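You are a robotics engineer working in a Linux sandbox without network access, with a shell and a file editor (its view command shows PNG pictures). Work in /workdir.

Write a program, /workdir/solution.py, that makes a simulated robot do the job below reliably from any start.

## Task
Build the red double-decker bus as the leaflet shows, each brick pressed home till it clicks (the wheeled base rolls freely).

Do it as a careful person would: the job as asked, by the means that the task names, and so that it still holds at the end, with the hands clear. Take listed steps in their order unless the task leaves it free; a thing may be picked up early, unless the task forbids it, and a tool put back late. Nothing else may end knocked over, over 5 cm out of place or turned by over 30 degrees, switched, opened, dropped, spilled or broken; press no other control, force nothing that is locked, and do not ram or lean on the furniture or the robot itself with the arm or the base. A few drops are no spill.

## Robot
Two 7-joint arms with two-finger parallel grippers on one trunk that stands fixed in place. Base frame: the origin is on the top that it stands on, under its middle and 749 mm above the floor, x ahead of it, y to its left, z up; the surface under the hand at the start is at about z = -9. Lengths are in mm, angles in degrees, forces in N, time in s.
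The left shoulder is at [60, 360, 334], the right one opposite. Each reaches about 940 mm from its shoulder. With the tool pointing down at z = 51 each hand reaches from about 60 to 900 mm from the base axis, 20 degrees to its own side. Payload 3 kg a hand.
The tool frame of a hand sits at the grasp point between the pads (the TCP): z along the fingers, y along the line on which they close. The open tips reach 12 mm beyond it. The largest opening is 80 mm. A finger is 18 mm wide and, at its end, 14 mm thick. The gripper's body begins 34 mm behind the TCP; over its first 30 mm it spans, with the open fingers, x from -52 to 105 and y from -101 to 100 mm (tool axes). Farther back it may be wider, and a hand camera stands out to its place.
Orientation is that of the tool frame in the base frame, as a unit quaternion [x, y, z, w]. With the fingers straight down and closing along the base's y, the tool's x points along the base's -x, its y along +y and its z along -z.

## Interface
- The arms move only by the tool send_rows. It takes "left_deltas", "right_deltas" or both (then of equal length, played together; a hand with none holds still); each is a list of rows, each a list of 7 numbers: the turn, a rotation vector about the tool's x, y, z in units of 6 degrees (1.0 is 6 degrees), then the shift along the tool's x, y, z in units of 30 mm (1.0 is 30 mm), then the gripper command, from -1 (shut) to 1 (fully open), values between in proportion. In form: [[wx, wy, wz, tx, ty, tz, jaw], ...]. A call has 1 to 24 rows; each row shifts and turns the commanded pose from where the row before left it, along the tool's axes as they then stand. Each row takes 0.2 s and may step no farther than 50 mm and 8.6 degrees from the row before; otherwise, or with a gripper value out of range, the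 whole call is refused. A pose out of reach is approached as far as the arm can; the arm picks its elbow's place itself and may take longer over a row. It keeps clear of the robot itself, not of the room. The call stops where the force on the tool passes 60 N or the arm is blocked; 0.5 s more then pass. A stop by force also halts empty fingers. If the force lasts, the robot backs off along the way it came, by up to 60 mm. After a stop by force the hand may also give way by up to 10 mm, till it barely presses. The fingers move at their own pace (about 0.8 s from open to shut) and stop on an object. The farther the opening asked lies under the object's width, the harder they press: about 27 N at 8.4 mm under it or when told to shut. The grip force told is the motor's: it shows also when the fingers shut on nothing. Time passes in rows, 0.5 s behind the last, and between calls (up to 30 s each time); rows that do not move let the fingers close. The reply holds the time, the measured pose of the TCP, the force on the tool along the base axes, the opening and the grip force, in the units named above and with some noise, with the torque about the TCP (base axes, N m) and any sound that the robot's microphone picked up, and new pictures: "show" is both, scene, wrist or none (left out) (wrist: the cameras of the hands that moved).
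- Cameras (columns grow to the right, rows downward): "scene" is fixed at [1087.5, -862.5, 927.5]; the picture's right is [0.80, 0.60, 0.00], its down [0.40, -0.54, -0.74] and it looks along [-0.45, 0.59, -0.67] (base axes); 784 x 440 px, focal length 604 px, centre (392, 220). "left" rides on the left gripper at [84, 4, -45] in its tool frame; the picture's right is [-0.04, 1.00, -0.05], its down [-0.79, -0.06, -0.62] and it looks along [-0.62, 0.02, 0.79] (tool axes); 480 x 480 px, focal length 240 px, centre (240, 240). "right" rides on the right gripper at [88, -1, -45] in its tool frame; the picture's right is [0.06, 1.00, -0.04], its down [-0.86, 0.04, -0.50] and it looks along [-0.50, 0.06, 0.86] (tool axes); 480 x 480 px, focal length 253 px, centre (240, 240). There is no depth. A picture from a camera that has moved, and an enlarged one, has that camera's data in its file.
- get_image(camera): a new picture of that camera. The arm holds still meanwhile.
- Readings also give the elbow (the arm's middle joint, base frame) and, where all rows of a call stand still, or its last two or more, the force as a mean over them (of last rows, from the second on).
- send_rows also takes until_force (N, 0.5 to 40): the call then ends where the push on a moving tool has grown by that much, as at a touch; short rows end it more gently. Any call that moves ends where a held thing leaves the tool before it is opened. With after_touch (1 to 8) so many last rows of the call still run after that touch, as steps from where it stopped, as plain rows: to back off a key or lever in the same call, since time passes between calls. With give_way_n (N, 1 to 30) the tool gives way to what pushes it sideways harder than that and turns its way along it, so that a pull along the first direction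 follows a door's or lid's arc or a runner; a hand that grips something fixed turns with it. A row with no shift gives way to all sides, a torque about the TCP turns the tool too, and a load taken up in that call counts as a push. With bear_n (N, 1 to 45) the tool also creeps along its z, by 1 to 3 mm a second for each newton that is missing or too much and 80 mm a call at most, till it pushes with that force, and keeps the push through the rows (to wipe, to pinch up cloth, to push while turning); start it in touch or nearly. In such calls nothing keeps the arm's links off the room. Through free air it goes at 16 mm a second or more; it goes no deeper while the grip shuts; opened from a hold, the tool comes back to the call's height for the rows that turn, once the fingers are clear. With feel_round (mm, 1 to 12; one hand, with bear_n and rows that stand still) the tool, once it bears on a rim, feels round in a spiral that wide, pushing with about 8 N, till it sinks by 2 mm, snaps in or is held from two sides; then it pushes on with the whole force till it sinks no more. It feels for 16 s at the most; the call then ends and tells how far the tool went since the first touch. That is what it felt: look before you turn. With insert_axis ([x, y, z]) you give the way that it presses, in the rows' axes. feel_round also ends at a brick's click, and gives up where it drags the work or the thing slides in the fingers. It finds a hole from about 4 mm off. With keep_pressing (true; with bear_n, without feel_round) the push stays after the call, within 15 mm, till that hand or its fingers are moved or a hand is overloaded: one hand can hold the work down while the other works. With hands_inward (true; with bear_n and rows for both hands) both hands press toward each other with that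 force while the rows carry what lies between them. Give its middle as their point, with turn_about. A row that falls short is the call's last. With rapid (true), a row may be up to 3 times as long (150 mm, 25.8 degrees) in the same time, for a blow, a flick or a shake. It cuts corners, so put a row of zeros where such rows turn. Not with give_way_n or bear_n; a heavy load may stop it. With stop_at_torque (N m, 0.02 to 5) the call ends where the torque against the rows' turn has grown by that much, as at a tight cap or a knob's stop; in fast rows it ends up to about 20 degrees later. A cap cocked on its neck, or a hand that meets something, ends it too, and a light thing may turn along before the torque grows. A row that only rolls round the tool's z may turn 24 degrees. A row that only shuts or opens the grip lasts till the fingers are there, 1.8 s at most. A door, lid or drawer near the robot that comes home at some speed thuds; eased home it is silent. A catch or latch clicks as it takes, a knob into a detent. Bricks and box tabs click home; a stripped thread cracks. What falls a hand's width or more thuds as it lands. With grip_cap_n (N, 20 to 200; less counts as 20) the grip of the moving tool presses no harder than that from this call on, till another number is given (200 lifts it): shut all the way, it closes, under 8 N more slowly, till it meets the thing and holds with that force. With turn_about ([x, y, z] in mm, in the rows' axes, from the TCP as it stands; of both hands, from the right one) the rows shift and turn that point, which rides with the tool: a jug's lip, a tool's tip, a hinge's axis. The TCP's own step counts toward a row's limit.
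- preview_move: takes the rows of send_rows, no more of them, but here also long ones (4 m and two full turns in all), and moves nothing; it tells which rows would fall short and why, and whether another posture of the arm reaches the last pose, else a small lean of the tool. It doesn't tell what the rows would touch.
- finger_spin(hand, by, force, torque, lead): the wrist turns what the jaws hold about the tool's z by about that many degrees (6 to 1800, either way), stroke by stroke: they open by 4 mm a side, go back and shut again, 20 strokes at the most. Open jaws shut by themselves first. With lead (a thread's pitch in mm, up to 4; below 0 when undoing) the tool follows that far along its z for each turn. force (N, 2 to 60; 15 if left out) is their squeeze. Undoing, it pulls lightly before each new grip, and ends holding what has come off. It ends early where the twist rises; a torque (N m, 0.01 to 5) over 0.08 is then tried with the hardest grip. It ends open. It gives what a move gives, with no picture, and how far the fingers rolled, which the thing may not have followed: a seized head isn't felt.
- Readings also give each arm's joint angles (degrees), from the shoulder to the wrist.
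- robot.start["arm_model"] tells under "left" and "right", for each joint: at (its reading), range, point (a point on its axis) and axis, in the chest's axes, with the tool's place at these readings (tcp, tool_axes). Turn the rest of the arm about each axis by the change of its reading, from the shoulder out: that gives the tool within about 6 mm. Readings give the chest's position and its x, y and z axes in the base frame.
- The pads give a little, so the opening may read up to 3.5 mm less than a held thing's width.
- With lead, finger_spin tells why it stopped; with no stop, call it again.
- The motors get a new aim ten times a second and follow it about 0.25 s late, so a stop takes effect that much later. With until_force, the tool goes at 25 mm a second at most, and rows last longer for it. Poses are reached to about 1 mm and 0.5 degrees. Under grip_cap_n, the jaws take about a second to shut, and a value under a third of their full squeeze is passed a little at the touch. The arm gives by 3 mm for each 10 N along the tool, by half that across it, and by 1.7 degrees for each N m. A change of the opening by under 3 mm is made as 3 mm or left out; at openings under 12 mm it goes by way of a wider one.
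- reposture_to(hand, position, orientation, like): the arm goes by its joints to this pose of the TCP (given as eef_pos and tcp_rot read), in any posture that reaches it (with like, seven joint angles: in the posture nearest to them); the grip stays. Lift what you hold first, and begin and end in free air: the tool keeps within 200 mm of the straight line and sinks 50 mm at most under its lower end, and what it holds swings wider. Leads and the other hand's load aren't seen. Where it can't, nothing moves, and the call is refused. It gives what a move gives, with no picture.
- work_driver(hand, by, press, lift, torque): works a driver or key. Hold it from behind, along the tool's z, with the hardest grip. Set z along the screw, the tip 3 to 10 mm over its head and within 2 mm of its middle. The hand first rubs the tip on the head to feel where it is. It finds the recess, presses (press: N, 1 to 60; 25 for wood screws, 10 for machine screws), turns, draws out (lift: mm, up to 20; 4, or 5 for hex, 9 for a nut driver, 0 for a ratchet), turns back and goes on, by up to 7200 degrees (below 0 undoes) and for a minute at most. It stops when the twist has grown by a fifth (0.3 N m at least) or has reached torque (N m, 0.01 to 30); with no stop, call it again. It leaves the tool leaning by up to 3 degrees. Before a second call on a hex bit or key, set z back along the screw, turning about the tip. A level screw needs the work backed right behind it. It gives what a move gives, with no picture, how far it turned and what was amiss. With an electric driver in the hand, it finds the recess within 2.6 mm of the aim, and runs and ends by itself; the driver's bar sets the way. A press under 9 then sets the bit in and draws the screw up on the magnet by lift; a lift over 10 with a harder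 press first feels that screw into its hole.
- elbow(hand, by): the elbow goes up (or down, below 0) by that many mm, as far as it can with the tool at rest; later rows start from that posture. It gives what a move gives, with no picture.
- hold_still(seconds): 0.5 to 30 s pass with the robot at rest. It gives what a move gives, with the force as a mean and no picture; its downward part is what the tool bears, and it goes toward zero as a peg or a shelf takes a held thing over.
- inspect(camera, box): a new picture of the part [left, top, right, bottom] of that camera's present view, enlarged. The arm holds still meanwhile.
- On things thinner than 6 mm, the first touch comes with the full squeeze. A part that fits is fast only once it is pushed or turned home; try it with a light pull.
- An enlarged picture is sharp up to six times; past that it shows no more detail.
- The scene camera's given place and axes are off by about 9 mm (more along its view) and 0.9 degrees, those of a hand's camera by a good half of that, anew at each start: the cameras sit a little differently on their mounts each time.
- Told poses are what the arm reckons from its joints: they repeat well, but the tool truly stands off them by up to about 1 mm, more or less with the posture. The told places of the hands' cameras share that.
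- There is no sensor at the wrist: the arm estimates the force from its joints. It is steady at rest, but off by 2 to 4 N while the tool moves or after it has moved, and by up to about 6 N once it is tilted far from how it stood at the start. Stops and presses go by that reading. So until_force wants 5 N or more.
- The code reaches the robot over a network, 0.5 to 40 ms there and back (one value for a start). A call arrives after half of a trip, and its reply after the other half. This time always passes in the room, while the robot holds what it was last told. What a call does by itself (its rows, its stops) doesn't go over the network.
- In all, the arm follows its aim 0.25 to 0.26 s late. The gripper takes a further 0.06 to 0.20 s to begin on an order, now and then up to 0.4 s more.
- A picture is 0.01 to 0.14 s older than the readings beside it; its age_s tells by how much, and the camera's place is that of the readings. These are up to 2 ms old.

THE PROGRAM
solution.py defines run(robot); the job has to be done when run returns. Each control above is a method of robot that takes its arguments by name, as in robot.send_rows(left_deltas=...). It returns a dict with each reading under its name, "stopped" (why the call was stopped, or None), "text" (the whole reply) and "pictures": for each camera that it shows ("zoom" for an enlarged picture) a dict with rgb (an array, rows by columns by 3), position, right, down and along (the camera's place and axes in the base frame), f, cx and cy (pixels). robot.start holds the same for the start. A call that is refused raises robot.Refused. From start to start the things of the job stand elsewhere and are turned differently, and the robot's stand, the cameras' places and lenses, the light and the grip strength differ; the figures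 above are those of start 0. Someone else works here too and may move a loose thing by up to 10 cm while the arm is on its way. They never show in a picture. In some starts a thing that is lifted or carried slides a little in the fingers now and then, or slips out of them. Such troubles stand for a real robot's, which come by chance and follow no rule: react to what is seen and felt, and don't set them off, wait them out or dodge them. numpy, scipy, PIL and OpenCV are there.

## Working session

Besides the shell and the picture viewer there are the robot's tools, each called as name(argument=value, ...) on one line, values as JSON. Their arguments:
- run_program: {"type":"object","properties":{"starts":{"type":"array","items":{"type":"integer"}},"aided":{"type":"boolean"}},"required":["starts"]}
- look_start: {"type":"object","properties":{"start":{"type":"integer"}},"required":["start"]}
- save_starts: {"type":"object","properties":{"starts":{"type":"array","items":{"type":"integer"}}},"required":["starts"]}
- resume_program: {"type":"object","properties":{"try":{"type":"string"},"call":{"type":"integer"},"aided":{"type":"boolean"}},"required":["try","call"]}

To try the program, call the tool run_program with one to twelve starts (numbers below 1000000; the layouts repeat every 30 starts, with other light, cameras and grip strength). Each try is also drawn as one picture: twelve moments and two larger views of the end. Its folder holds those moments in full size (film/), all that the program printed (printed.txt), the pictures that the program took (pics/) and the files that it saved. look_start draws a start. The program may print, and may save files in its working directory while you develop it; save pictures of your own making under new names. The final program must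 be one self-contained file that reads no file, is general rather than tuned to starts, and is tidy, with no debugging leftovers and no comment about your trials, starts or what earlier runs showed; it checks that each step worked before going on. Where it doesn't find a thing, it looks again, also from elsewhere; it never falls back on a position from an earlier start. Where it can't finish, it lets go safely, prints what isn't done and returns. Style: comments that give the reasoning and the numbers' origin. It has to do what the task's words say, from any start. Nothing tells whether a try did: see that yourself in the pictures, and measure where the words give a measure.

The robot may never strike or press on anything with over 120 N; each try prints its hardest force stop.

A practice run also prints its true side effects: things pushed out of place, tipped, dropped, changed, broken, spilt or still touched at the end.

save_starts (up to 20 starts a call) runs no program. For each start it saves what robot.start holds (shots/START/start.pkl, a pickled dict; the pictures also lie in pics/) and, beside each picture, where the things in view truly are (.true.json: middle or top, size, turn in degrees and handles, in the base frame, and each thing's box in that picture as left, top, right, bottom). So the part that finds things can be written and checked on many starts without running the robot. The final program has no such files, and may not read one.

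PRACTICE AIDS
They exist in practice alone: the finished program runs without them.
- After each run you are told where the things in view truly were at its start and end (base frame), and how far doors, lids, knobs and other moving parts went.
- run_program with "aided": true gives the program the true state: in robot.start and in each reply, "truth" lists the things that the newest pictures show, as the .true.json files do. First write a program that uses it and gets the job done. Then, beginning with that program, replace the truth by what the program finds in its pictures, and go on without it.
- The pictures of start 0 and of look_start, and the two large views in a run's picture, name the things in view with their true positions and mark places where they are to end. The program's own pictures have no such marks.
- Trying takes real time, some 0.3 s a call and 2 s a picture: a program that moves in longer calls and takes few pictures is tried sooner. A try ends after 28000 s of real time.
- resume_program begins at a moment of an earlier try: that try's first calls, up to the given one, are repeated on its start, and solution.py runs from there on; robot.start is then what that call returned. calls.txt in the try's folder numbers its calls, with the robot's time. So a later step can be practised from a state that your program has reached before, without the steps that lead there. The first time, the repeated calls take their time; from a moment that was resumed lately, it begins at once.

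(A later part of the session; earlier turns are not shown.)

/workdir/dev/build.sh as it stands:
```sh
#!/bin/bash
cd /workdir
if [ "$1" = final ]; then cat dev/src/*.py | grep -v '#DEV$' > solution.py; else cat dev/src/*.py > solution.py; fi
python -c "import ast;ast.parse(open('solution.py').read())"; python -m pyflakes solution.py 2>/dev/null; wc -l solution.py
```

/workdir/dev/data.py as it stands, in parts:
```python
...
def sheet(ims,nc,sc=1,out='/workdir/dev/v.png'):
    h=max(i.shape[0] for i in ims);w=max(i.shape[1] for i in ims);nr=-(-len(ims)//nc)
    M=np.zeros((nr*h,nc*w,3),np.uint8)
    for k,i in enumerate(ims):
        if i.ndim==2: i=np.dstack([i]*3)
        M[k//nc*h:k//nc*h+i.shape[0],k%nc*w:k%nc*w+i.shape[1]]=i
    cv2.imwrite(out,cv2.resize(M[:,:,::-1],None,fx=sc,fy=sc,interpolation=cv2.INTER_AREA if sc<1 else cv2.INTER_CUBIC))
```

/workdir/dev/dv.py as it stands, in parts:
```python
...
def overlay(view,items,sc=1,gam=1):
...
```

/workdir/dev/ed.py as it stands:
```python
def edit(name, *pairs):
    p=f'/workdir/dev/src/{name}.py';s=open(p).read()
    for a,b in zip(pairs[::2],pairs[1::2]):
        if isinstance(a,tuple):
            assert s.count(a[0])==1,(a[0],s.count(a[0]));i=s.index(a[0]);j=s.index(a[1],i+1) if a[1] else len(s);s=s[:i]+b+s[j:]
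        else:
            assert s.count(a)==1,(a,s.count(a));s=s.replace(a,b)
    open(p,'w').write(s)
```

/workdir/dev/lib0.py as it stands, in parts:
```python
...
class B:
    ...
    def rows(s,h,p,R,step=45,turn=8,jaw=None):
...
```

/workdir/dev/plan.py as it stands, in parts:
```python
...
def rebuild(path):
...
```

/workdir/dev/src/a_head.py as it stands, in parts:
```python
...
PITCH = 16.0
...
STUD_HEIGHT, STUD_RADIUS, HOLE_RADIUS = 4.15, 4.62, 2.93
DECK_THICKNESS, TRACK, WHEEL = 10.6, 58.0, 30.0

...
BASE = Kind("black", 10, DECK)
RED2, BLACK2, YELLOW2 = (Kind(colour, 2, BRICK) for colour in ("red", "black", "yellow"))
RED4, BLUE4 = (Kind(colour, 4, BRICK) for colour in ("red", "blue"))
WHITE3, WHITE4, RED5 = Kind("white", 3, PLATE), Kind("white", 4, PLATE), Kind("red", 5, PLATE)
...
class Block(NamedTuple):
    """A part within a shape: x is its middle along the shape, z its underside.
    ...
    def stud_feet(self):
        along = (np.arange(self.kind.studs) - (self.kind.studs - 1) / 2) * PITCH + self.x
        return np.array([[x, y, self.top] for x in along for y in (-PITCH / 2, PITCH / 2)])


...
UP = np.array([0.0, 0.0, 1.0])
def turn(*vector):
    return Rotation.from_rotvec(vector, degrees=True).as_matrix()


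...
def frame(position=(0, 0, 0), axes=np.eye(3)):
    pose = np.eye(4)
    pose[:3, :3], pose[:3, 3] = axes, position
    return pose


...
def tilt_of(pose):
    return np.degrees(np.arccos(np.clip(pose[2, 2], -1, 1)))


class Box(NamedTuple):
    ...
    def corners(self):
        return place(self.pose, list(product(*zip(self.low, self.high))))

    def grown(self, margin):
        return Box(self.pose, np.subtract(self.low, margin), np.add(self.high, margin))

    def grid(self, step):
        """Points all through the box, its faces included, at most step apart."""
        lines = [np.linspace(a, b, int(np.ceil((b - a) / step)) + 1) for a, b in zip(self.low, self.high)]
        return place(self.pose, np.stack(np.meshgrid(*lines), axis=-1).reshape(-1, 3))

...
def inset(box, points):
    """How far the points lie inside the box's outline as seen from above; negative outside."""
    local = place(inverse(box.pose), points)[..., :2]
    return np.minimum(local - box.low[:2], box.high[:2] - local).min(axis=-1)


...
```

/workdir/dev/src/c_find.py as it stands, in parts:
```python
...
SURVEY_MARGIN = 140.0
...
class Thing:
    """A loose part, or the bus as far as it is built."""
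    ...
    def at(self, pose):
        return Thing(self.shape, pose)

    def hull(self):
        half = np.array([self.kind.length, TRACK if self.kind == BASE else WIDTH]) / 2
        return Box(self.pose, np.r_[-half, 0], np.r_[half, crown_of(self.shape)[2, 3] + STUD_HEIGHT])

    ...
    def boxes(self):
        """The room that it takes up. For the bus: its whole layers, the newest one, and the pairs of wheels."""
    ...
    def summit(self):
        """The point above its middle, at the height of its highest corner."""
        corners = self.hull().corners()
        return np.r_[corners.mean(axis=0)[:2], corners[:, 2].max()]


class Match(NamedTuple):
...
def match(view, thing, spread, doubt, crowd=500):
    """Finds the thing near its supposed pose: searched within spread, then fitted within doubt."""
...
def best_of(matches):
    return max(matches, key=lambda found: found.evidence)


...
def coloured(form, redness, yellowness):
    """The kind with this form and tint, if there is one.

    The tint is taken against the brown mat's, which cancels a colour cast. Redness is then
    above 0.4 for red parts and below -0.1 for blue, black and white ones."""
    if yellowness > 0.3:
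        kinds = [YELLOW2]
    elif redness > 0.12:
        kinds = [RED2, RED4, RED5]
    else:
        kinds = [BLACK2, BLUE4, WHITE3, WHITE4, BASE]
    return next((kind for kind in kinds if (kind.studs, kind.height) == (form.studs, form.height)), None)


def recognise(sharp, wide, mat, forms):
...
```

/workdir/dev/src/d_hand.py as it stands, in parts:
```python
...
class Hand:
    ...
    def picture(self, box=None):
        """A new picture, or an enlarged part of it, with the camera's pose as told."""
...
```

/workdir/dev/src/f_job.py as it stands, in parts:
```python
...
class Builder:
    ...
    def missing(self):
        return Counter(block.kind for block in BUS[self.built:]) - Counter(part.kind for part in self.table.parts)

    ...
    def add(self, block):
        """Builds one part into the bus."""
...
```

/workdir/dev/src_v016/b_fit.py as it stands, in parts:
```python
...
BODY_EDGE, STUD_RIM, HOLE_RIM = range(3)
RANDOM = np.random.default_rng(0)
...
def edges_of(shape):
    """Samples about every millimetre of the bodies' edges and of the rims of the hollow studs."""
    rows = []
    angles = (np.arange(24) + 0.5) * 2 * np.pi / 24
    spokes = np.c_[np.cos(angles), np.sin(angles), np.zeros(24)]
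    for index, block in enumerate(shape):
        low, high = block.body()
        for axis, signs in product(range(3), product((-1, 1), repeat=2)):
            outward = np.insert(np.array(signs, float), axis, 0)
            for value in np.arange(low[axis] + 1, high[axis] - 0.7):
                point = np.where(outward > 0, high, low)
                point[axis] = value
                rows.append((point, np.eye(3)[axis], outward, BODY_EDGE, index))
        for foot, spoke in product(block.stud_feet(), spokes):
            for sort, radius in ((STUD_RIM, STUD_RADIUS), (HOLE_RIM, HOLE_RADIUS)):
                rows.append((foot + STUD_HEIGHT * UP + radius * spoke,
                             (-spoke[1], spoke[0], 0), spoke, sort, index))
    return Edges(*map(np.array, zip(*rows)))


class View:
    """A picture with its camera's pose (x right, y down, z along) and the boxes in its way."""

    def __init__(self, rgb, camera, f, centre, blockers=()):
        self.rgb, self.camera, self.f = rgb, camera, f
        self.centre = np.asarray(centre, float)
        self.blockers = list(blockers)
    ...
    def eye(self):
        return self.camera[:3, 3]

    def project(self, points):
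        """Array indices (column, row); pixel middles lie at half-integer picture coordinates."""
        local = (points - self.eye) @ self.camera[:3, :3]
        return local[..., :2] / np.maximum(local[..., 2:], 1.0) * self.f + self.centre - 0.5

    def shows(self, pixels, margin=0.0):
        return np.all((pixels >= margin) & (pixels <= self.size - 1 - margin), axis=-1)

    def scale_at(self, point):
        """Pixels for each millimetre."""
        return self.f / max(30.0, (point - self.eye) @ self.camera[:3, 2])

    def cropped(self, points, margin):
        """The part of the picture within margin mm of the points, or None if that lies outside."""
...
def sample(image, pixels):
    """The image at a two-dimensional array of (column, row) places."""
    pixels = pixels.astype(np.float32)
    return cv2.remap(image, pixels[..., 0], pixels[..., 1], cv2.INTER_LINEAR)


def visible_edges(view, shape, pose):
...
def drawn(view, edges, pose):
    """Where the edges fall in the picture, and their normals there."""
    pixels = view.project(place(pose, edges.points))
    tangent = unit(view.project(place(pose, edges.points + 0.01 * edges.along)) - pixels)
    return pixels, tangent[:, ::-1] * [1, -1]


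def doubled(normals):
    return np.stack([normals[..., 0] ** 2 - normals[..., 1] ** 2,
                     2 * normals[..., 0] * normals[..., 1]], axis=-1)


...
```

View /workdir/dev/v.png

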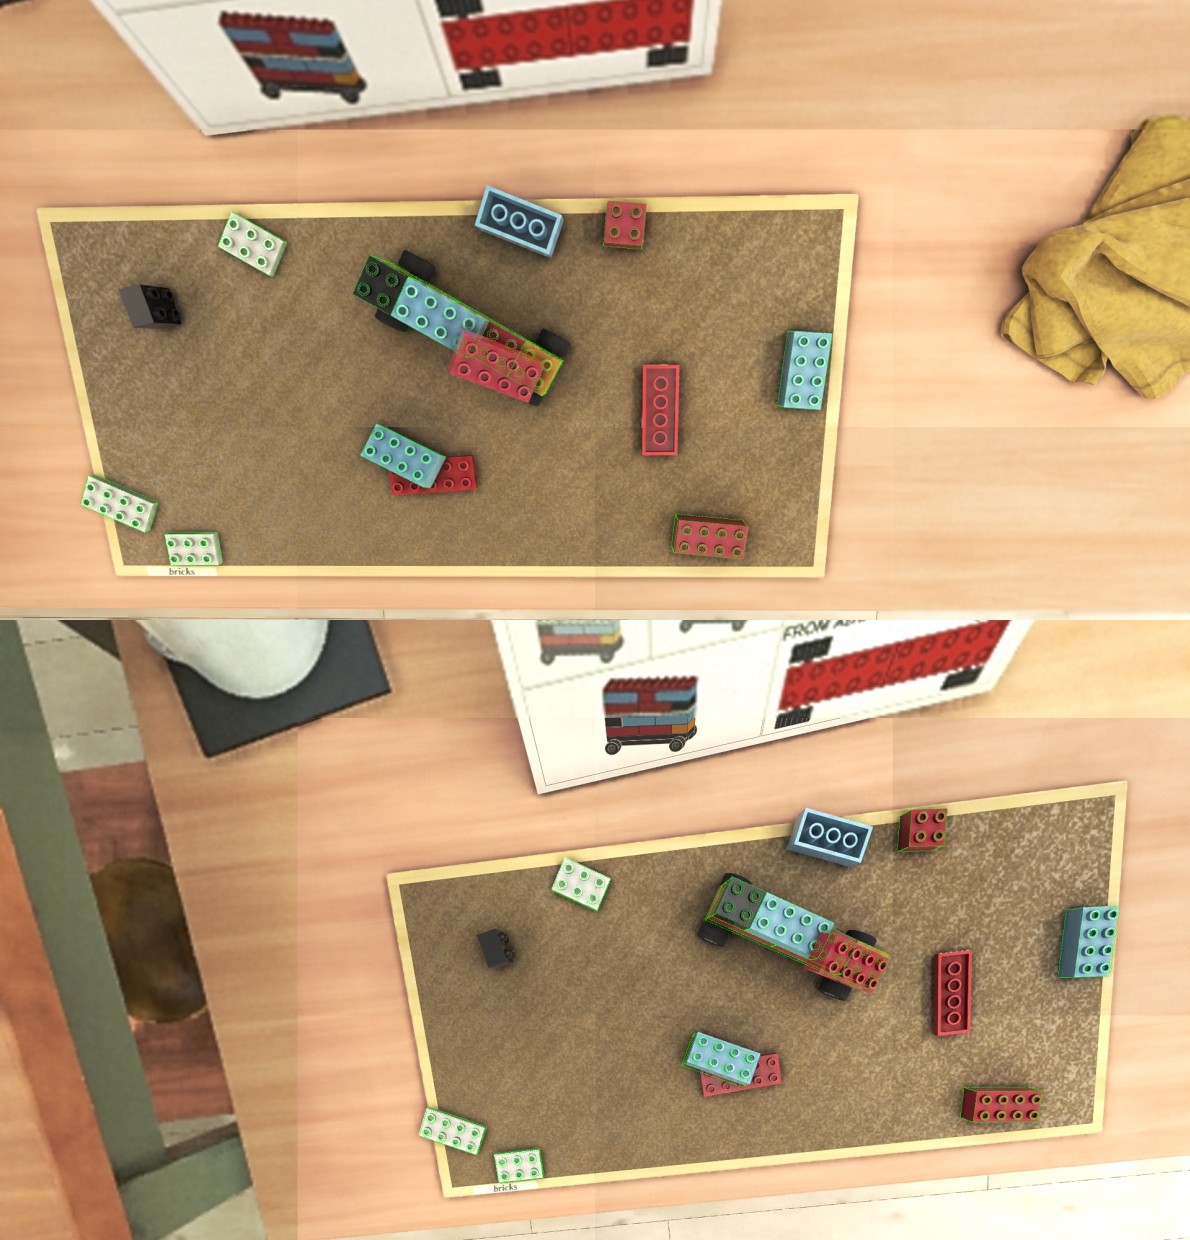

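```bash
cd /workdir/dev; cat > /tmp/e1.py <<'EOF'
from ed import edit
edit('a_head', "DECK_THICKNESS, TRACK", "WALL, TUBE_RADIUS, BORE_RADIUS = 2.8, 6.6, 4.7\nDECK_THICKNESS, TRACK")
edit('b_fit',
 '''                             (-spoke[1], spoke[0], 0), spoke, sort, index))
''', '''                             (-spoke[1], spoke[0], 0), spoke, sort, index))
    if shape[0].kind != BASE:
        # A loose part may show its underside: the inner edges of its walls, and a row of tubes.
        for point, along, outward, _, _ in [row for row in rows if row[2][2] < 0]:
            if abs(point @ along) < high @ along - WALL:
                rows.append((point - WALL * (outward + UP), along, -outward - UP, BODY_EDGE, 0))
        for foot, spoke in product(shape[0].stud_feet()[:-2:2], spokes):
            for sort, radius in ((STUD_RIM, TUBE_RADIUS), (HOLE_RIM, BORE_RADIUS)):
                rows.append(([foot[0] + PITCH / 2, 0, low[2]] + radius * spoke, (-spoke[1], spoke[0], 0), spoke, sort, 0))
''')
edit('c_find',
 ("    The tint is taken against the brown mat's", "    return next((kind for kind in kinds"),
 '''    The tint is taken against the brown mat's, which cancels a colour cast. Redness is then
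    above 0.4 for red parts, about -0.15 for black and white ones and below -0.37 for blue ones."""
    if yellowness > 0.28:
        kinds = [YELLOW2]
    elif redness > 0.12:
        kinds = [RED2, RED4, RED5]
    elif redness > -0.29:
        kinds = [BLACK2, WHITE3, WHITE4, BASE]
    else:
        kinds = [BLUE4]
''')
open('src/c_find.py', 'a').write('''

def likeness(wide, mat, kind):
    """For each pixel of a plain view: how much its colour is that of the kind, from 0 to 1."""
    logs = np.log(cv2.GaussianBlur(wide.rgb, (0, 0), 1) + np.float32(10))
    pixels = wide.project(mat.grown([-20, -20, 0]).grid(25))
    logs -= np.median(sample(logs, pixels[wide.shows(pixels)][None])[0], axis=0)
    red, green, blue = logs.transpose(2, 0, 1)
    # Each limit lies between the colour's own value and those of the mat, its shadows and the table.
    margins = {"red": [red - green - 0.25], "blue": [green - red - 0.25], "yellow": [green - blue - 0.2, red - green + 0.05],
               "white": [blue - red - 0.15, green - 0.3], "black": [blue - red - 0.1, -0.05 - red]}[kind.colour]
    return np.clip(np.min(margins, axis=0) / 0.15, 0, 1)


def suspect_spots(wides, mat, known, kind):
    """Places on and around the mat where the kind's colour shows outside the known boxes, likeliest first."""
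    spots = Box(mat.pose, np.r_[mat.low[:2] - SURVEY_MARGIN, 14], np.r_[mat.high[:2] + SURVEY_MARGIN, 14]).grid(5)
    marks = np.zeros(len(spots))
    for wide in wides:
        image = likeness(wide, mat, kind)
        for box in known + wide.blockers:
            cv2.fillConvexPoly(image, cv2.convexHull(wide.project(box.grown(1).corners()).round().astype(np.int32)), 0)
        # A part is a patch some 20 pixels across; a wide area of its colour is something else.
        image = cv2.GaussianBlur(image, (0, 0), 7) - cv2.GaussianBlur(image, (0, 0), 28)
        marks = np.maximum(marks, sample(image, wide.project(spots).reshape(-1, 1, 2))[:, 0])
    marks *= np.exp(np.minimum(inset(mat, spots), 0) / SURVEY_MARGIN)
    found = []
    while marks.max() > 0.08 and len(found) < 3:
        found.append(spots[marks.argmax()])
        marks[np.linalg.norm(spots - found[-1], axis=1) < 45] = 0
    return found


def any_way_up(view, known, kind, spot, reach):
    """The best match of a part within reach mm of the spot, however it lies, ignoring the known things' edges.

    Its edges are drawn in many random attitudes, each about one of its faces down, and slid over the picture."""
    thing, radius = Thing((Block(kind),), frame(spot)), int(kind.length / 2 + 20)
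    view = view.cropped(spot[None], reach + radius)
    scale = view and view.scale_at(spot)
    if view is None or min(view.size) < (2 * radius + 3) * scale:
        return Match(thing.pose, np.eye(6), 0.0, 0.0)
    field = view.field(0.7 * scale).copy()
    for other in known:
        for pixel in drawn(view, visible_edges(view, other.shape, other.pose), other.pose)[0]:
            cv2.circle(field, pixel.round().astype(int).tolist(), round(scale), 0, cv2.FILLED)
    field = cv2.GaussianBlur(cv2.resize(field, None, fx=1 / scale, fy=1 / scale, interpolation=cv2.INTER_AREA), (0, 0), 0.8)
    unblocked = View(np.zeros((2 * radius + 1,) * 2), view.camera, view.f / scale,
                     radius + 0.5 - (view.project(spot) + 0.5 - view.centre) / scale)
    faces, tries = [turn(*quarter) for quarter in ((0, 0, 0), (0, 0, 180), (90, 0, 0), (0, 90, 0), (180, 0, 0))], []
    for face, wobble, _ in product(faces, (0, 10, 25), range(120)):
        axes = turn(0, 0, RANDOM.uniform(0, 360)) @ turn(*RANDOM.normal(size=2) * wobble, 0) @ face
        pose = frame(spot, axes) @ frame(-(kind.height + STUD_HEIGHT) / 2 * UP)
        pixels, normals = drawn(unblocked, visible_edges(unblocked, thing.shape, pose), pose)
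        pattern = np.zeros((*unblocked.size, 2), np.float32)
        np.add.at(pattern, tuple(pixels.round().astype(int).T[::-1]), doubled(normals))
        _, mark, _, corner = cv2.minMaxLoc(cv2.matchTemplate(field, pattern, cv2.TM_CCORR))
        shift = np.add(corner, radius + 0.5) - (view.project(spot) + 0.5) / scale
        tries.append((mark / np.sqrt(len(pixels)), frame(view.camera[:3, :2] @ shift) @ pose))
    return best_of(match(view, thing.at(pose), [1.5] * 3 + [6] * 3, [30] * 6, 400)
                   for _, pose in sorted(tries, key=lambda each: -each[0])[:16])
''')
EOF
PYTHONPATH=. python /tmp/e1.py; ./build.sh; cat > th.py <<'EOF'
from plan import *
ims=[]
for p in sys.argv[1:]:
    b=rebuild(p);t=b.table;wides=[v[0] for v in b.views];sharp=[v[1] for v in b.views]
    for kind in b.missing():
        spots=[(s,30) for s in suspect_spots(wides,t.mat,t.boxes()+[t.board],kind)]+[(t.bus.summit()+5*UP,90)]
        for s,reach in spots:
            t0=time.time();fs=[(any_way_up(v,t.parts+[t.bus],kind,s,reach),v) for v in sharp]
            f,v=max(fs,key=lambda x:x[0].evidence)
            print(len(ims),kind,s.round(),[(round(float(g.mark),2),int(g.evidence),int(tilt_of(g.pose)),int(Thing((Block(kind),),g.pose).hull().corners()[:,2].min()-t.level)) for g,_ in fs],round(time.time()-t0))
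            c=v.cropped(f.pose[None,:3,3],55)
            ims.append(cv2.resize(overlay(c,[((Block(kind),),f.pose)],2),(400,400),interpolation=cv2.INTER_AREA) if c else np.zeros((400,400,3),np.uint8))
sheet(ims,7,.5)
EOF
time python th.py ../runs/022_start23/survey3.pkl ../runs/022_start14/survey4.pkl ../runs/022_start24/survey2.pkl
```

```text
1763 solution.py
0 blue 2x4 brick [402.  87.  17.] [(0.92, 363, 179, 0), (0.91, 358, 179, -2)] 12
1 blue 2x4 brick [420. 129.  17.] [(0.82, 321, 95, -26), (0.84, 336, 71, -20)] 12
2 blue 2x4 brick [480.  30.  83.] [(0.92, 385, 95, 35), (0.84, 334, 72, 31)] 21
3 red 2x4 brick [575. 172.  17.] [(0.82, 319, 86, -19), (0.92, 378, 57, -29)] 12
4 red 2x4 brick [602. -16.  17.] [(0.69, 231, 76, -13), (0.77, 281, 75, -14)] 12
5 red 2x4 brick [517.  20.  17.] [(0.73, 258, 76, -18), (0.72, 253, 98, -11)] 12
6 red 2x4 brick [480.  30.  83.] [(0.86, 349, 83, 36), (0.86, 345, 72, 28)] 21
7 black 2x2 brick [407.  86.  17.] [(0.78, 176, 98, -18), (0.68, 140, 110, -1)] 9
8 black 2x2 brick [ 408. -244.   17.] [(0.72, 151, 90, -2), (0.58, 93, 78, -10)] 9
9 black 2x2 brick [ 149. -411.   17.] [(0.0, 0, 0, 13), (0.66, 127, 120, -22)] 4
10 black 2x2 brick [480.  30.  83.] [(0.81, 177, 95, 60), (0.8, 192, 71, 36)] 16
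11 red 2x5 plate [575. 172.  17.] [(0.91, 406, 178, 0), (0.87, 382, 179, 0)] 14
12 red 2x5 plate [602. -16.  17.] [(0.77, 336, 76, -20), (0.83, 376, 104, -21)] 14
13 red 2x5 plate [517.  20.  17.] [(0.71, 283, 76, -46), (0.76, 299, 79, -39)] 14
14 red 2x5 plate [480.  30.  83.] [(0.86, 460, 78, 8), (0.88, 467, 77, 10)] 23
15 white 2x3 plate [709. 167.  21.] [(0.67, 179, 64, -16), (0.78, 251, 63, 33)] 10
16 white 2x3 plate [710. 227.  21.] [(0.68, 184, 64, -17), (0.78, 254, 63, 32)] 10
17 white 2x3 plate [708. 118.  21.] [(0.66, 178, 115, -24), (0.79, 256, 63, 29)] 10
18 white 2x3 plate [375. 139.  87.] [(0.83, 274, 77, 5), (0.75, 225, 75, 44)] 18
19 red 2x2 brick [ 342. -130.   21.] [(0.65, 116, 90, -1), (0.54, 81, 98, -10)] 9
20 red 2x2 brick [375. 139.  87.] [(0.75, 169, 76, 36), (0.75, 172, 77, 47)] 17
21 white 2x3 plate [412. 179.  19.] [(0.81, 264, 103, 0), (0.81, 263, 77, -4)] 10
22 white 2x3 plate [ 659. -462.   19.] [(0.0, 0, 0, 14), (0.74, 222, 63, 13)] 5
23 white 2x3 plate [767.  97.  19.] [(0.74, 228, 63, 0), (0.76, 237, 63, 12)] 10
24 white 2x3 plate [445. 162.  84.] [(0.87, 251, 78, 48), (0.76, 234, 77, 40)] 18
25 red 2x4 brick [418. -67.  19.] [(0.71, 240, 71, -30), (0.82, 320, 96, -9)] 12
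26 red 2x4 brick [439. 290.  19.] [(0.77, 286, 103, -19), (0.74, 270, 103, -23)] 12
27 red 2x4 brick [423. 207.  19.] [(0.73, 262, 81, -23), (0.74, 267, 103, -33)] 13
28 red 2x4 brick [445. 162.  84.] [(0.81, 314, 103, 24), (0.71, 250, 76, 27)] 20
29 red 2x2 brick [418. -67.  19.] [(0.83, 184, 179, -4), (0.86, 196, 179, -4)] 9
30 red 2x2 brick [439. 290.  19.] [(0.69, 140, 103, -15), (0.64, 122, 103, -13)] 8
31 red 2x2 brick [423. 207.  19.] [(0.73, 159, 101, 0), (0.63, 119, 103, -9)] 9
32 red 2x2 brick [445. 162.  84.] [(0.76, 167, 103, 46), (0.64, 124, 87, 55)] 16
real	7m2.924s
user	6m58.892s
sys	0m0.719s
```

View /workdir/dev/v.png

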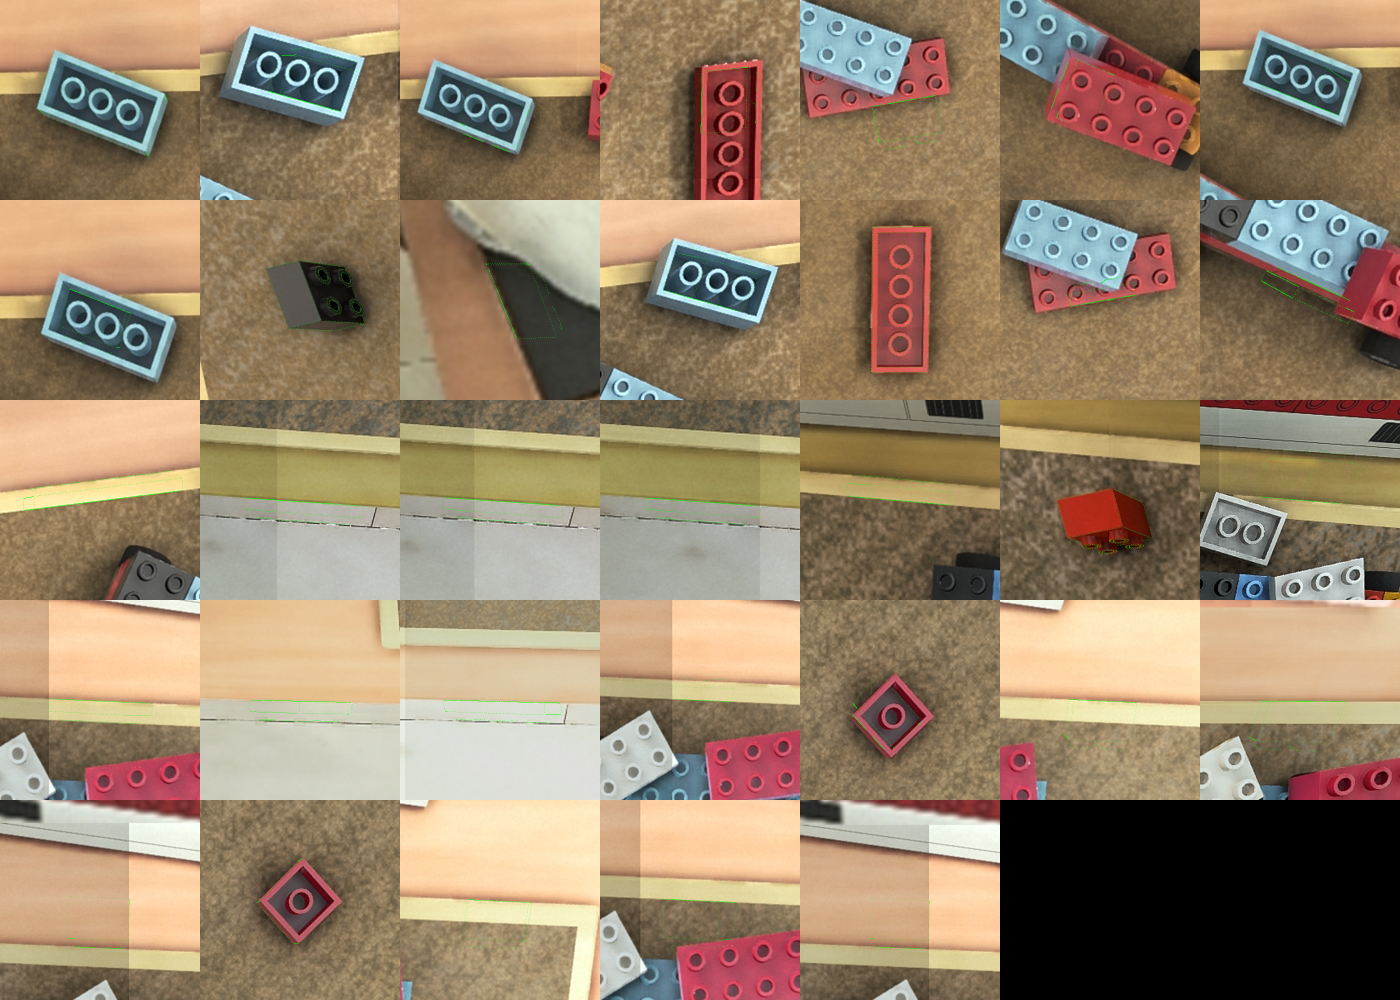

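```bash
cd /workdir/dev; cat src/a_head.py src/b_fit.py
```

```text
"""Builds the double-decker bus of the leaflet from the loose bricks on the mat."""
from collections import Counter
from dataclasses import dataclass
from functools import lru_cache, partial
from itertools import product
from typing import NamedTuple

import cv2
import numpy as np
from scipy.optimize import least_squares
from scipy.spatial.transform import Rotation

import pickle, time, traceback  #DEV
np.set_printoptions(precision=2, suppress=True, linewidth=200)  #DEV
def note(*a):  #DEV
    with open('log.txt', 'a') as f: print(*[round(float(x), 2) if isinstance(x, (float, np.floating)) else x for x in a], file=f)  #DEV
# ---------------------------------------------------------------- the parts
PITCH = 16.0
PLAY = 0.4
WIDTH = 2 * PITCH - PLAY
BRICK, PLATE, DECK = 19.2, 6.4, 32.0
STUD_HEIGHT, STUD_RADIUS, HOLE_RADIUS = 4.15, 4.62, 2.93
WALL, TUBE_RADIUS, BORE_RADIUS = 2.8, 6.6, 4.7
DECK_THICKNESS, TRACK, WHEEL = 10.6, 58.0, 30.0


class Kind(NamedTuple):
    colour: str
    studs: int      # along its length; every part is two studs wide
    height: float   # without the studs

    @property
    def length(self):
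        return self.studs * PITCH - PLAY

    def __str__(self):
        noun = {BRICK: "brick", PLATE: "plate", DECK: "base"}[self.height]
        return f"{self.colour} 2x{self.studs} {noun}"


BASE = Kind("black", 10, DECK)
RED2, BLACK2, YELLOW2 = (Kind(colour, 2, BRICK) for colour in ("red", "black", "yellow"))
RED4, BLUE4 = (Kind(colour, 4, BRICK) for colour in ("red", "blue"))
WHITE3, WHITE4, RED5 = Kind("white", 3, PLATE), Kind("white", 4, PLATE), Kind("red", 5, PLATE)

# Steps 2 to 7 of the leaflet, each a layer read from the rear of the bus to its front.
LEAFLET = (
    (RED4, RED4, YELLOW2),
    (BLACK2, BLUE4, BLUE4),
    (WHITE3, WHITE4, WHITE3),
    (RED4, RED4, BLACK2),
    (BLUE4, RED2, BLUE4),
    (RED5, RED5),
)


class Block(NamedTuple):
    """A part within a shape: x is its middle along the shape, z its underside.

    A shape is a tuple of blocks: a single one for a loose part, more for the bus."""
    kind: Kind
    x: float = 0.0
    z: float = 0.0

    @property
    def top(self):
        return self.z + self.kind.height

    def body(self):
        bottom = self.top - DECK_THICKNESS if self.kind == BASE else self.z + PLAY / 2
        half = self.kind.length / 2
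        return (np.array([self.x - half, -WIDTH / 2, bottom]),
                np.array([self.x + half, WIDTH / 2, self.top]))

    def stud_feet(self):
        along = (np.arange(self.kind.studs) - (self.kind.studs - 1) / 2) * PITCH + self.x
        return np.array([[x, y, self.top] for x in along for y in (-PITCH / 2, PITCH / 2)])


def stacked(layers):
    """The base and the layers on it as one shape, in the order of building."""
    blocks = [Block(BASE)]
    for layer in layers:
        level, rear = blocks[-1].top, -BASE.studs * PITCH / 2
        for kind in layer:
            blocks.append(Block(kind, rear + kind.studs * PITCH / 2, level))
            rear += kind.studs * PITCH
    return tuple(blocks)


BUS = stacked(LEAFLET)

# ---------------------------------------------------------------- geometry
# A pose is a 4x4 matrix. A twist is a shift (mm) followed by a rotation vector (degrees).
UP = np.array([0.0, 0.0, 1.0])


def turn(*vector):
    return Rotation.from_rotvec(vector, degrees=True).as_matrix()


def turn_vector(matrix):
    return Rotation.from_matrix(matrix).as_rotvec(degrees=True)


def frame(position=(0, 0, 0), axes=np.eye(3)):
    pose = np.eye(4)
    pose[:3, :3], pose[:3, 3] = axes, position
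    return pose


def inverse(pose):
    return frame(-pose[:3, :3].T @ pose[:3, 3], pose[:3, :3].T)


def place(pose, points):
    return np.asarray(points, float) @ pose[:3, :3].T + pose[:3, 3]


def twisted(pose, twist):
    """The pose after a twist given in its own axes."""
    return pose @ frame(twist[:3], turn(*twist[3:]))


def twist_between(first, second):
    step = inverse(first) @ second
    return np.r_[step[:3, 3], turn_vector(step[:3, :3])]


def unit(vectors):
    return vectors / (np.linalg.norm(vectors, axis=-1, keepdims=True) + 1e-12)


def heading(vector):
    return np.degrees(np.arctan2(vector[1], vector[0]))


def wrap(angle, period=360.0):
    return (angle + period / 2) % period - period / 2


def tilt_of(pose):
    return np.degrees(np.arccos(np.clip(pose[2, 2], -1, 1)))


class Box(NamedTuple):
    pose: np.ndarray
    low: np.ndarray
    high: np.ndarray

    def corners(self):
        return place(self.pose, list(product(*zip(self.low, self.high))))

    def grown(self, margin):
        return Box(self.pose, np.subtract(self.low, margin), np.add(self.high, margin))

    def grid(self, step):
        """Points all through the box, its faces included, at most step apart."""
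        lines = [np.linspace(a, b, int(np.ceil((b - a) / step)) + 1) for a, b in zip(self.low, self.high)]
        return place(self.pose, np.stack(np.meshgrid(*lines), axis=-1).reshape(-1, 3))

    def hides(self, points, eye):
        """For each point: does its line of sight to the eye pass through this box?"""
        back = inverse(self.pose)
        start = place(back, points)
        way = place(back, eye) - start + 1e-9
        first, second = (self.low - start) / way, (self.high - start) / way
        enter = np.minimum(first, second).max(axis=1)
        leave = np.maximum(first, second).min(axis=1)
        return (enter < leave) & (leave > 0) & (enter < 1)



def inset(box, points):
    """How far the points lie inside the box's outline as seen from above; negative outside."""
    local = place(inverse(box.pose), points)[..., :2]
    return np.minimum(local - box.low[:2], box.high[:2] - local).min(axis=-1)


def clearance(poses, boxes, obstacles):
    """For each pose: at least how far the boxes that ride on it stay from the obstacles.

    This is the widest gap along any face's normal; it is negative where they overlap."""
    least = np.full(len(poses), np.inf)
    for box, other in product(boxes, obstacles):
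        half, other_half = (np.subtract(each.high, each.low) / 2 for each in (box, other))
        relative = inverse(other.pose @ frame(other.low + other_half)) @ poses @ (box.pose @ frame(box.low + half))
        axes, middle = relative[:, :3, :3], relative[:, None, :3, 3]
        gaps = np.hstack([abs(middle[:, 0]) - other_half - abs(axes) @ half,
                          abs(middle @ axes)[:, 0] - half - other_half @ abs(axes)])
        least = np.minimum(least, gaps.max(axis=1))
    return least

# ---------------------------------------------------------------- fitting shapes to pictures
BODY_EDGE, STUD_RIM, HOLE_RIM = range(3)
RANDOM = np.random.default_rng(0)


class Edges(NamedTuple):
    """Points along the edges of a shape, in its own frame."""
    points: np.ndarray
    along: np.ndarray     # the edge's direction
    outward: np.ndarray   # the way in which the edge moves when the thing looks fatter
    sort: np.ndarray      # BODY_EDGE, STUD_RIM or HOLE_RIM
    block: np.ndarray     # index of the block that it belongs to

    def only(self, chosen):
        return Edges(*(column[chosen] for column in self))


@lru_cache(maxsize=None)
def edges_of(shape):
    """Samples about every millimetre of the bodies' edges and of the rims of the hollow studs."""
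    rows = []
    angles = (np.arange(24) + 0.5) * 2 * np.pi / 24
    spokes = np.c_[np.cos(angles), np.sin(angles), np.zeros(24)]
    for index, block in enumerate(shape):
        low, high = block.body()
        for axis, signs in product(range(3), product((-1, 1), repeat=2)):
            outward = np.insert(np.array(signs, float), axis, 0)
            for value in np.arange(low[axis] + 1, high[axis] - 0.7):
                point = np.where(outward > 0, high, low)
                point[axis] = value
                rows.append((point, np.eye(3)[axis], outward, BODY_EDGE, index))
        for foot, spoke in product(block.stud_feet(), spokes):
            for sort, radius in ((STUD_RIM, STUD_RADIUS), (HOLE_RIM, HOLE_RADIUS)):
                rows.append((foot + STUD_HEIGHT * UP + radius * spoke,
                             (-spoke[1], spoke[0], 0), spoke, sort, index))
    if shape[0].kind != BASE:
        # A loose part may show its underside: the inner edges of its walls, and a row of tubes.
        for point, along, outward, _, _ in [row for row in rows if row[2][2] < 0]:
            if abs(point @ along) < high @ along - WALL:
                rows.append((point - WALL * (outward + UP), along, -outward - UP, BODY_EDGE, 0))
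        for foot, spoke in product(shape[0].stud_feet()[:-2:2], spokes):
            for sort, radius in ((STUD_RIM, TUBE_RADIUS), (HOLE_RIM, BORE_RADIUS)):
                rows.append(([foot[0] + PITCH / 2, 0, low[2]] + radius * spoke, (-spoke[1], spoke[0], 0), spoke, sort, 0))
    return Edges(*map(np.array, zip(*rows)))


class View:
    """A picture with its camera's pose (x right, y down, z along) and the boxes in its way."""

    def __init__(self, rgb, camera, f, centre, blockers=()):
        self.rgb, self.camera, self.f = rgb, camera, f
        self.centre = np.asarray(centre, float)
        self.blockers = list(blockers)
        self.size = np.array(rgb.shape[1::-1])
        self._fields = {}

    @property
    def eye(self):
        return self.camera[:3, 3]

    def project(self, points):
        """Array indices (column, row); pixel middles lie at half-integer picture coordinates."""
        local = (points - self.eye) @ self.camera[:3, :3]
        return local[..., :2] / np.maximum(local[..., 2:], 1.0) * self.f + self.centre - 0.5

    def shows(self, pixels, margin=0.0):
        return np.all((pixels >= margin) & (pixels <= self.size - 1 - margin), axis=-1)

    def scale_at(self, point):
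        """Pixels for each millimetre."""
        return self.f / max(30.0, (point - self.eye) @ self.camera[:3, 2])

    def cropped(self, points, margin):
        """The part of the picture within margin mm of the points, or None if that lies outside."""
        pixels = self.project(points)
        reach = margin * self.scale_at(points.mean(axis=0))
        low = np.clip(pixels.min(axis=0) - reach, 0, self.size).astype(int)
        high = np.clip(pixels.max(axis=0) + reach, 0, self.size).astype(int)
        if min(high - low) < 16:
            return None
        return View(self.rgb[low[1]:high[1], low[0]:high[0]], self.camera, self.f,
                    self.centre - low, self.blockers)

    def field(self, blur):
        blur = max(0.8, round(blur, 1))
        if blur not in self._fields:
            self._fields[blur] = edge_field(self.rgb, blur)
        return self._fields[blur]


def edge_field(rgb, blur):
    """Cosine and sine of twice the direction of the colour gradient, fading where it is faint.

    Doubling the angle makes an edge count alike whichever side is brighter, and lets
    the mat's random weave average to nothing. The logarithm gives black parts the same
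    contrast as bright ones."""
    image = cv2.GaussianBlur(np.log(rgb.astype(np.float32) + 25), (0, 0), blur)
    across, down = (cv2.Scharr(image, -1, dx, 1 - dx, scale=blur / 32) for dx in (1, 0))
    xx, yy, xy = (cv2.transform(a * b, np.ones((1, 3), np.float32))
                  for a, b in ((across, across), (down, down), (across, down)))
    power = xx + yy
    norm = 0.7 * power + 0.5 * cv2.GaussianBlur(power, (0, 0), 1.5 * blur) + 0.015 ** 2
    return np.dstack([(xx - yy) / norm, 2 * xy / norm])


def sample(image, pixels):
    """The image at a two-dimensional array of (column, row) places."""
    pixels = pixels.astype(np.float32)
    return cv2.remap(image, pixels[..., 0], pixels[..., 1], cv2.INTER_LINEAR)


def visible_edges(view, shape, pose):
    edges = edges_of(shape)
    edges = edges.only(view.shows(view.project(place(pose, edges.points)), 3))
    own = [Box(pose, *block.body()).grown(-0.05) for block in shape]
    for box in own + view.blockers:
        edges = edges.only(~box.hides(place(pose, edges.points), view.eye))
    # A stud hides a point if the line of sight comes within its radius while at its height.
    feet = np.vstack([block.stud_feet() for block in shape[-6:]])
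    start = edges.points[:, None] - feet
    way = unit(place(inverse(pose), view.eye) - edges.points)[:, None] + 1e-9
    levels = np.stack([-start[..., 2], STUD_HEIGHT - 0.05 - start[..., 2]]) / way[..., 2]
    enter, leave = np.maximum(levels.min(axis=0), 0), levels.max(axis=0)
    nearest = -(start[..., :2] * way[..., :2]).sum(axis=-1) / (way[..., :2] ** 2).sum(axis=-1)
    passing = start[..., :2] + np.clip(nearest, enter, leave)[..., None] * way[..., :2]
    hidden = (enter < leave) & (np.linalg.norm(passing, axis=-1) < STUD_RADIUS + 0.2)
    return edges.only(~hidden.any(axis=1))


def drawn(view, edges, pose):
    """Where the edges fall in the picture, and their normals there."""
    pixels = view.project(place(pose, edges.points))
    tangent = unit(view.project(place(pose, edges.points + 0.01 * edges.along)) - pixels)
    return pixels, tangent[:, ::-1] * [1, -1]


def doubled(normals):
    return np.stack([normals[..., 0] ** 2 - normals[..., 1] ** 2,
                     2 * normals[..., 0] * normals[..., 1]], axis=-1)


def crown_of(shape):
    """The middle of a shape's top. Turning about it disturbs its picture least."""
    return frame([0, 0, max(block.top for block in shape)])


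def agreement(view, shape, pose):
    """The visible edges, and for each how well the picture shows it (about 0: not, 1: clearly)."""
    edges = visible_edges(view, shape, pose)
    if not len(edges.points):
        return edges, np.zeros(0)
    pixels, normals = drawn(view, edges, pose)
    field = view.field(0.2 * view.scale_at((pose @ crown_of(shape))[:3, 3]))
    return edges, (sample(field, pixels[None])[0] * doubled(normals)).sum(axis=1)


def search(views, shape, pose, spread, crowd=500):
    """The pose within about spread (a twist) whose edges best match the views, by annealing."""
    crown = crown_of(shape)
    origin = pose @ crown
    spread = np.asarray(spread, float)
    best = np.zeros((1, 6))
    coarse = np.clip(spread[:3].max() / 3, 0.4, 1.3)
    finest = np.minimum(spread, [0.15] * 3 + [0.4] * 3)
    for stage, share in enumerate(np.linspace(0, 1, 9)):
        if stage % 3 == 0:
            now = twisted(origin, best[0]) @ inverse(crown)
            seen = [visible_edges(view, shape, now) for view in views]
            seen = [edges.only(RANDOM.permutation(len(edges.points))[:220]) for edges in seen]
        step = spread ** (1 - share) * finest ** share
        count = crowd * (3 if stage == 0 else 1)
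        twists = np.vstack([best, best[RANDOM.integers(len(best), size=count)]
                            + RANDOM.normal(size=(count, 6)) * step])
        axes = origin[:3, :3] @ Rotation.from_rotvec(twists[:, 3:], degrees=True).as_matrix()
        marks = np.zeros(len(twists))
        for view, edges in zip(views, seen):
            if not len(edges.points):
                continue
            to_camera = (view.camera[:3, :3].T @ axes).astype(np.float32)
            shift = place(inverse(view.camera) @ origin, twists[:, :3]).astype(np.float32)
            local = to_camera @ (edges.points - crown[:3, 3]).T.astype(np.float32) + shift[..., None]
            along = to_camera @ edges.along.T.astype(np.float32)
            u, v = local[:, 0] / local[:, 2], local[:, 1] / local[:, 2]
            du, dv = along[:, 0] - u * along[:, 2], along[:, 1] - v * along[:, 2]
            blur = coarse * (0.2 / coarse) ** (stage // 3 / 2) * view.scale_at(origin[:3, 3])
            found = sample(view.field(blur), np.dstack([u, v]) * view.f + view.centre - 0.5)
            marks += ((found[..., 0] * (dv * dv - du * du) - found[..., 1] * 2 * du * dv)
                      / (du * du + dv * dv + 1e-9)).sum(axis=1)
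        best = twists[np.argsort(-marks)[:max(4, 40 - 6 * stage)]]
    return twisted(origin, best[0]) @ inverse(crown)


def edge_offsets(image, pixels, normals, reach):
    """For each point: how far along its normal (pixels) the picture's edge lies, and its weight."""
    steps = np.arange(-np.ceil(reach) - 1, np.ceil(reach) + 1.1, 0.5)
    line = pixels[:, None] + normals[:, None] * steps[:, None]
    aside = (normals[:, ::-1] * [1, -1])[:, None]
    profile = sum(sample(image, line + k * aside) for k in (-1.2, 0, 1.2)) / 3
    slope = np.linalg.norm(profile[:, 2:] - profile[:, :-2], axis=-1)
    before, middle, after = slope[:, :-2], slope[:, 1:-1], slope[:, 2:]
    steps = steps[2:-2]
    merit = np.sqrt(middle) * (middle > before) * (middle >= after) * np.exp(-(steps / reach) ** 2)
    peak = merit.argmax(axis=1)
    rows = np.arange(len(peak))
    before, middle, after = before[rows, peak], middle[rows, peak], after[rows, peak]
    fraction = np.clip((after - before) / (2 * middle - before - after + 1e-6), -1, 1) / 4
    # Slopes of a few grey levels for each pixel are grain.
    return steps[peak] + fraction, (merit[rows, peak] > 0) * middle ** 2 / (middle ** 2 + 5.0 ** 2)


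def refine(views, shape, pose, expected, doubt):
    """Least-squares fit of the edges, drawn towards the expected pose within doubt (a twist).

    Glare and blur make things look fatter or thinner; that is fitted along with the pose
    for each sort of edge, so that it isn't taken for a change of distance. Returns the
    pose and the covariance of its twist about the crown."""
    crown = crown_of(shape)
    prior = np.r_[1 / np.asarray(doubt, float) ** 2, [1 / 0.04 ** 2] * 3]
    fatter = np.zeros(3)
    images = [cv2.GaussianBlur(view.rgb.astype(np.float32), (0, 0),
                               np.clip(0.15 * view.scale_at(pose[:3, 3]), 0.6, 1.2)) for view in views]
    for stage, reach in enumerate((0.9, 0.7, 0.6, 0.5, 0.4, 0.4, 0.4)):
        if stage % 4 == 0:
            seen = [visible_edges(view, shape, pose) for view in views]
        normal = np.diag(prior)
        pull = prior * np.r_[twist_between(pose @ crown, expected @ crown), -fatter]
        for view, image, edges in zip(views, images, seen):
            if not len(edges.points):
                continue
            scale = view.scale_at(place(pose, edges.points.mean(axis=0)))
            pixels, normals = drawn(view, edges, pose)
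            offsets, weights = edge_offsets(image, pixels, normals, max(1.5, reach * scale))
            arm = edges.points - crown[:3, 3]
            moves = [*np.eye(3), *(np.cross(np.radians(axis), arm) for axis in np.eye(3)),
                     *(edges.outward * (edges.sort == sort)[:, None] for sort in range(3))]
            effect = np.stack([((view.project(place(pose, edges.points + 0.01 * move)) - pixels)
                                * normals).sum(axis=1) / 0.01 for move in moves], axis=1)
            miss = offsets - effect[:, 6:] @ fatter
            tolerance = max(0.4, 0.25 * reach * scale)
            # Neighbouring points err together, so each counts as if good to 2 pixels only.
            weights = weights / (1 + (miss / tolerance) ** 2) / 2.0 ** 2
            normal += effect.T @ (effect * weights[:, None])
            pull += effect.T @ (miss * weights)
        covariance = np.linalg.inv(normal)
        change = covariance @ pull
        pose = twisted(pose @ crown, change[:6]) @ inverse(crown)
        fatter += change[6:]
    return pose, covariance[:6, :6]
```

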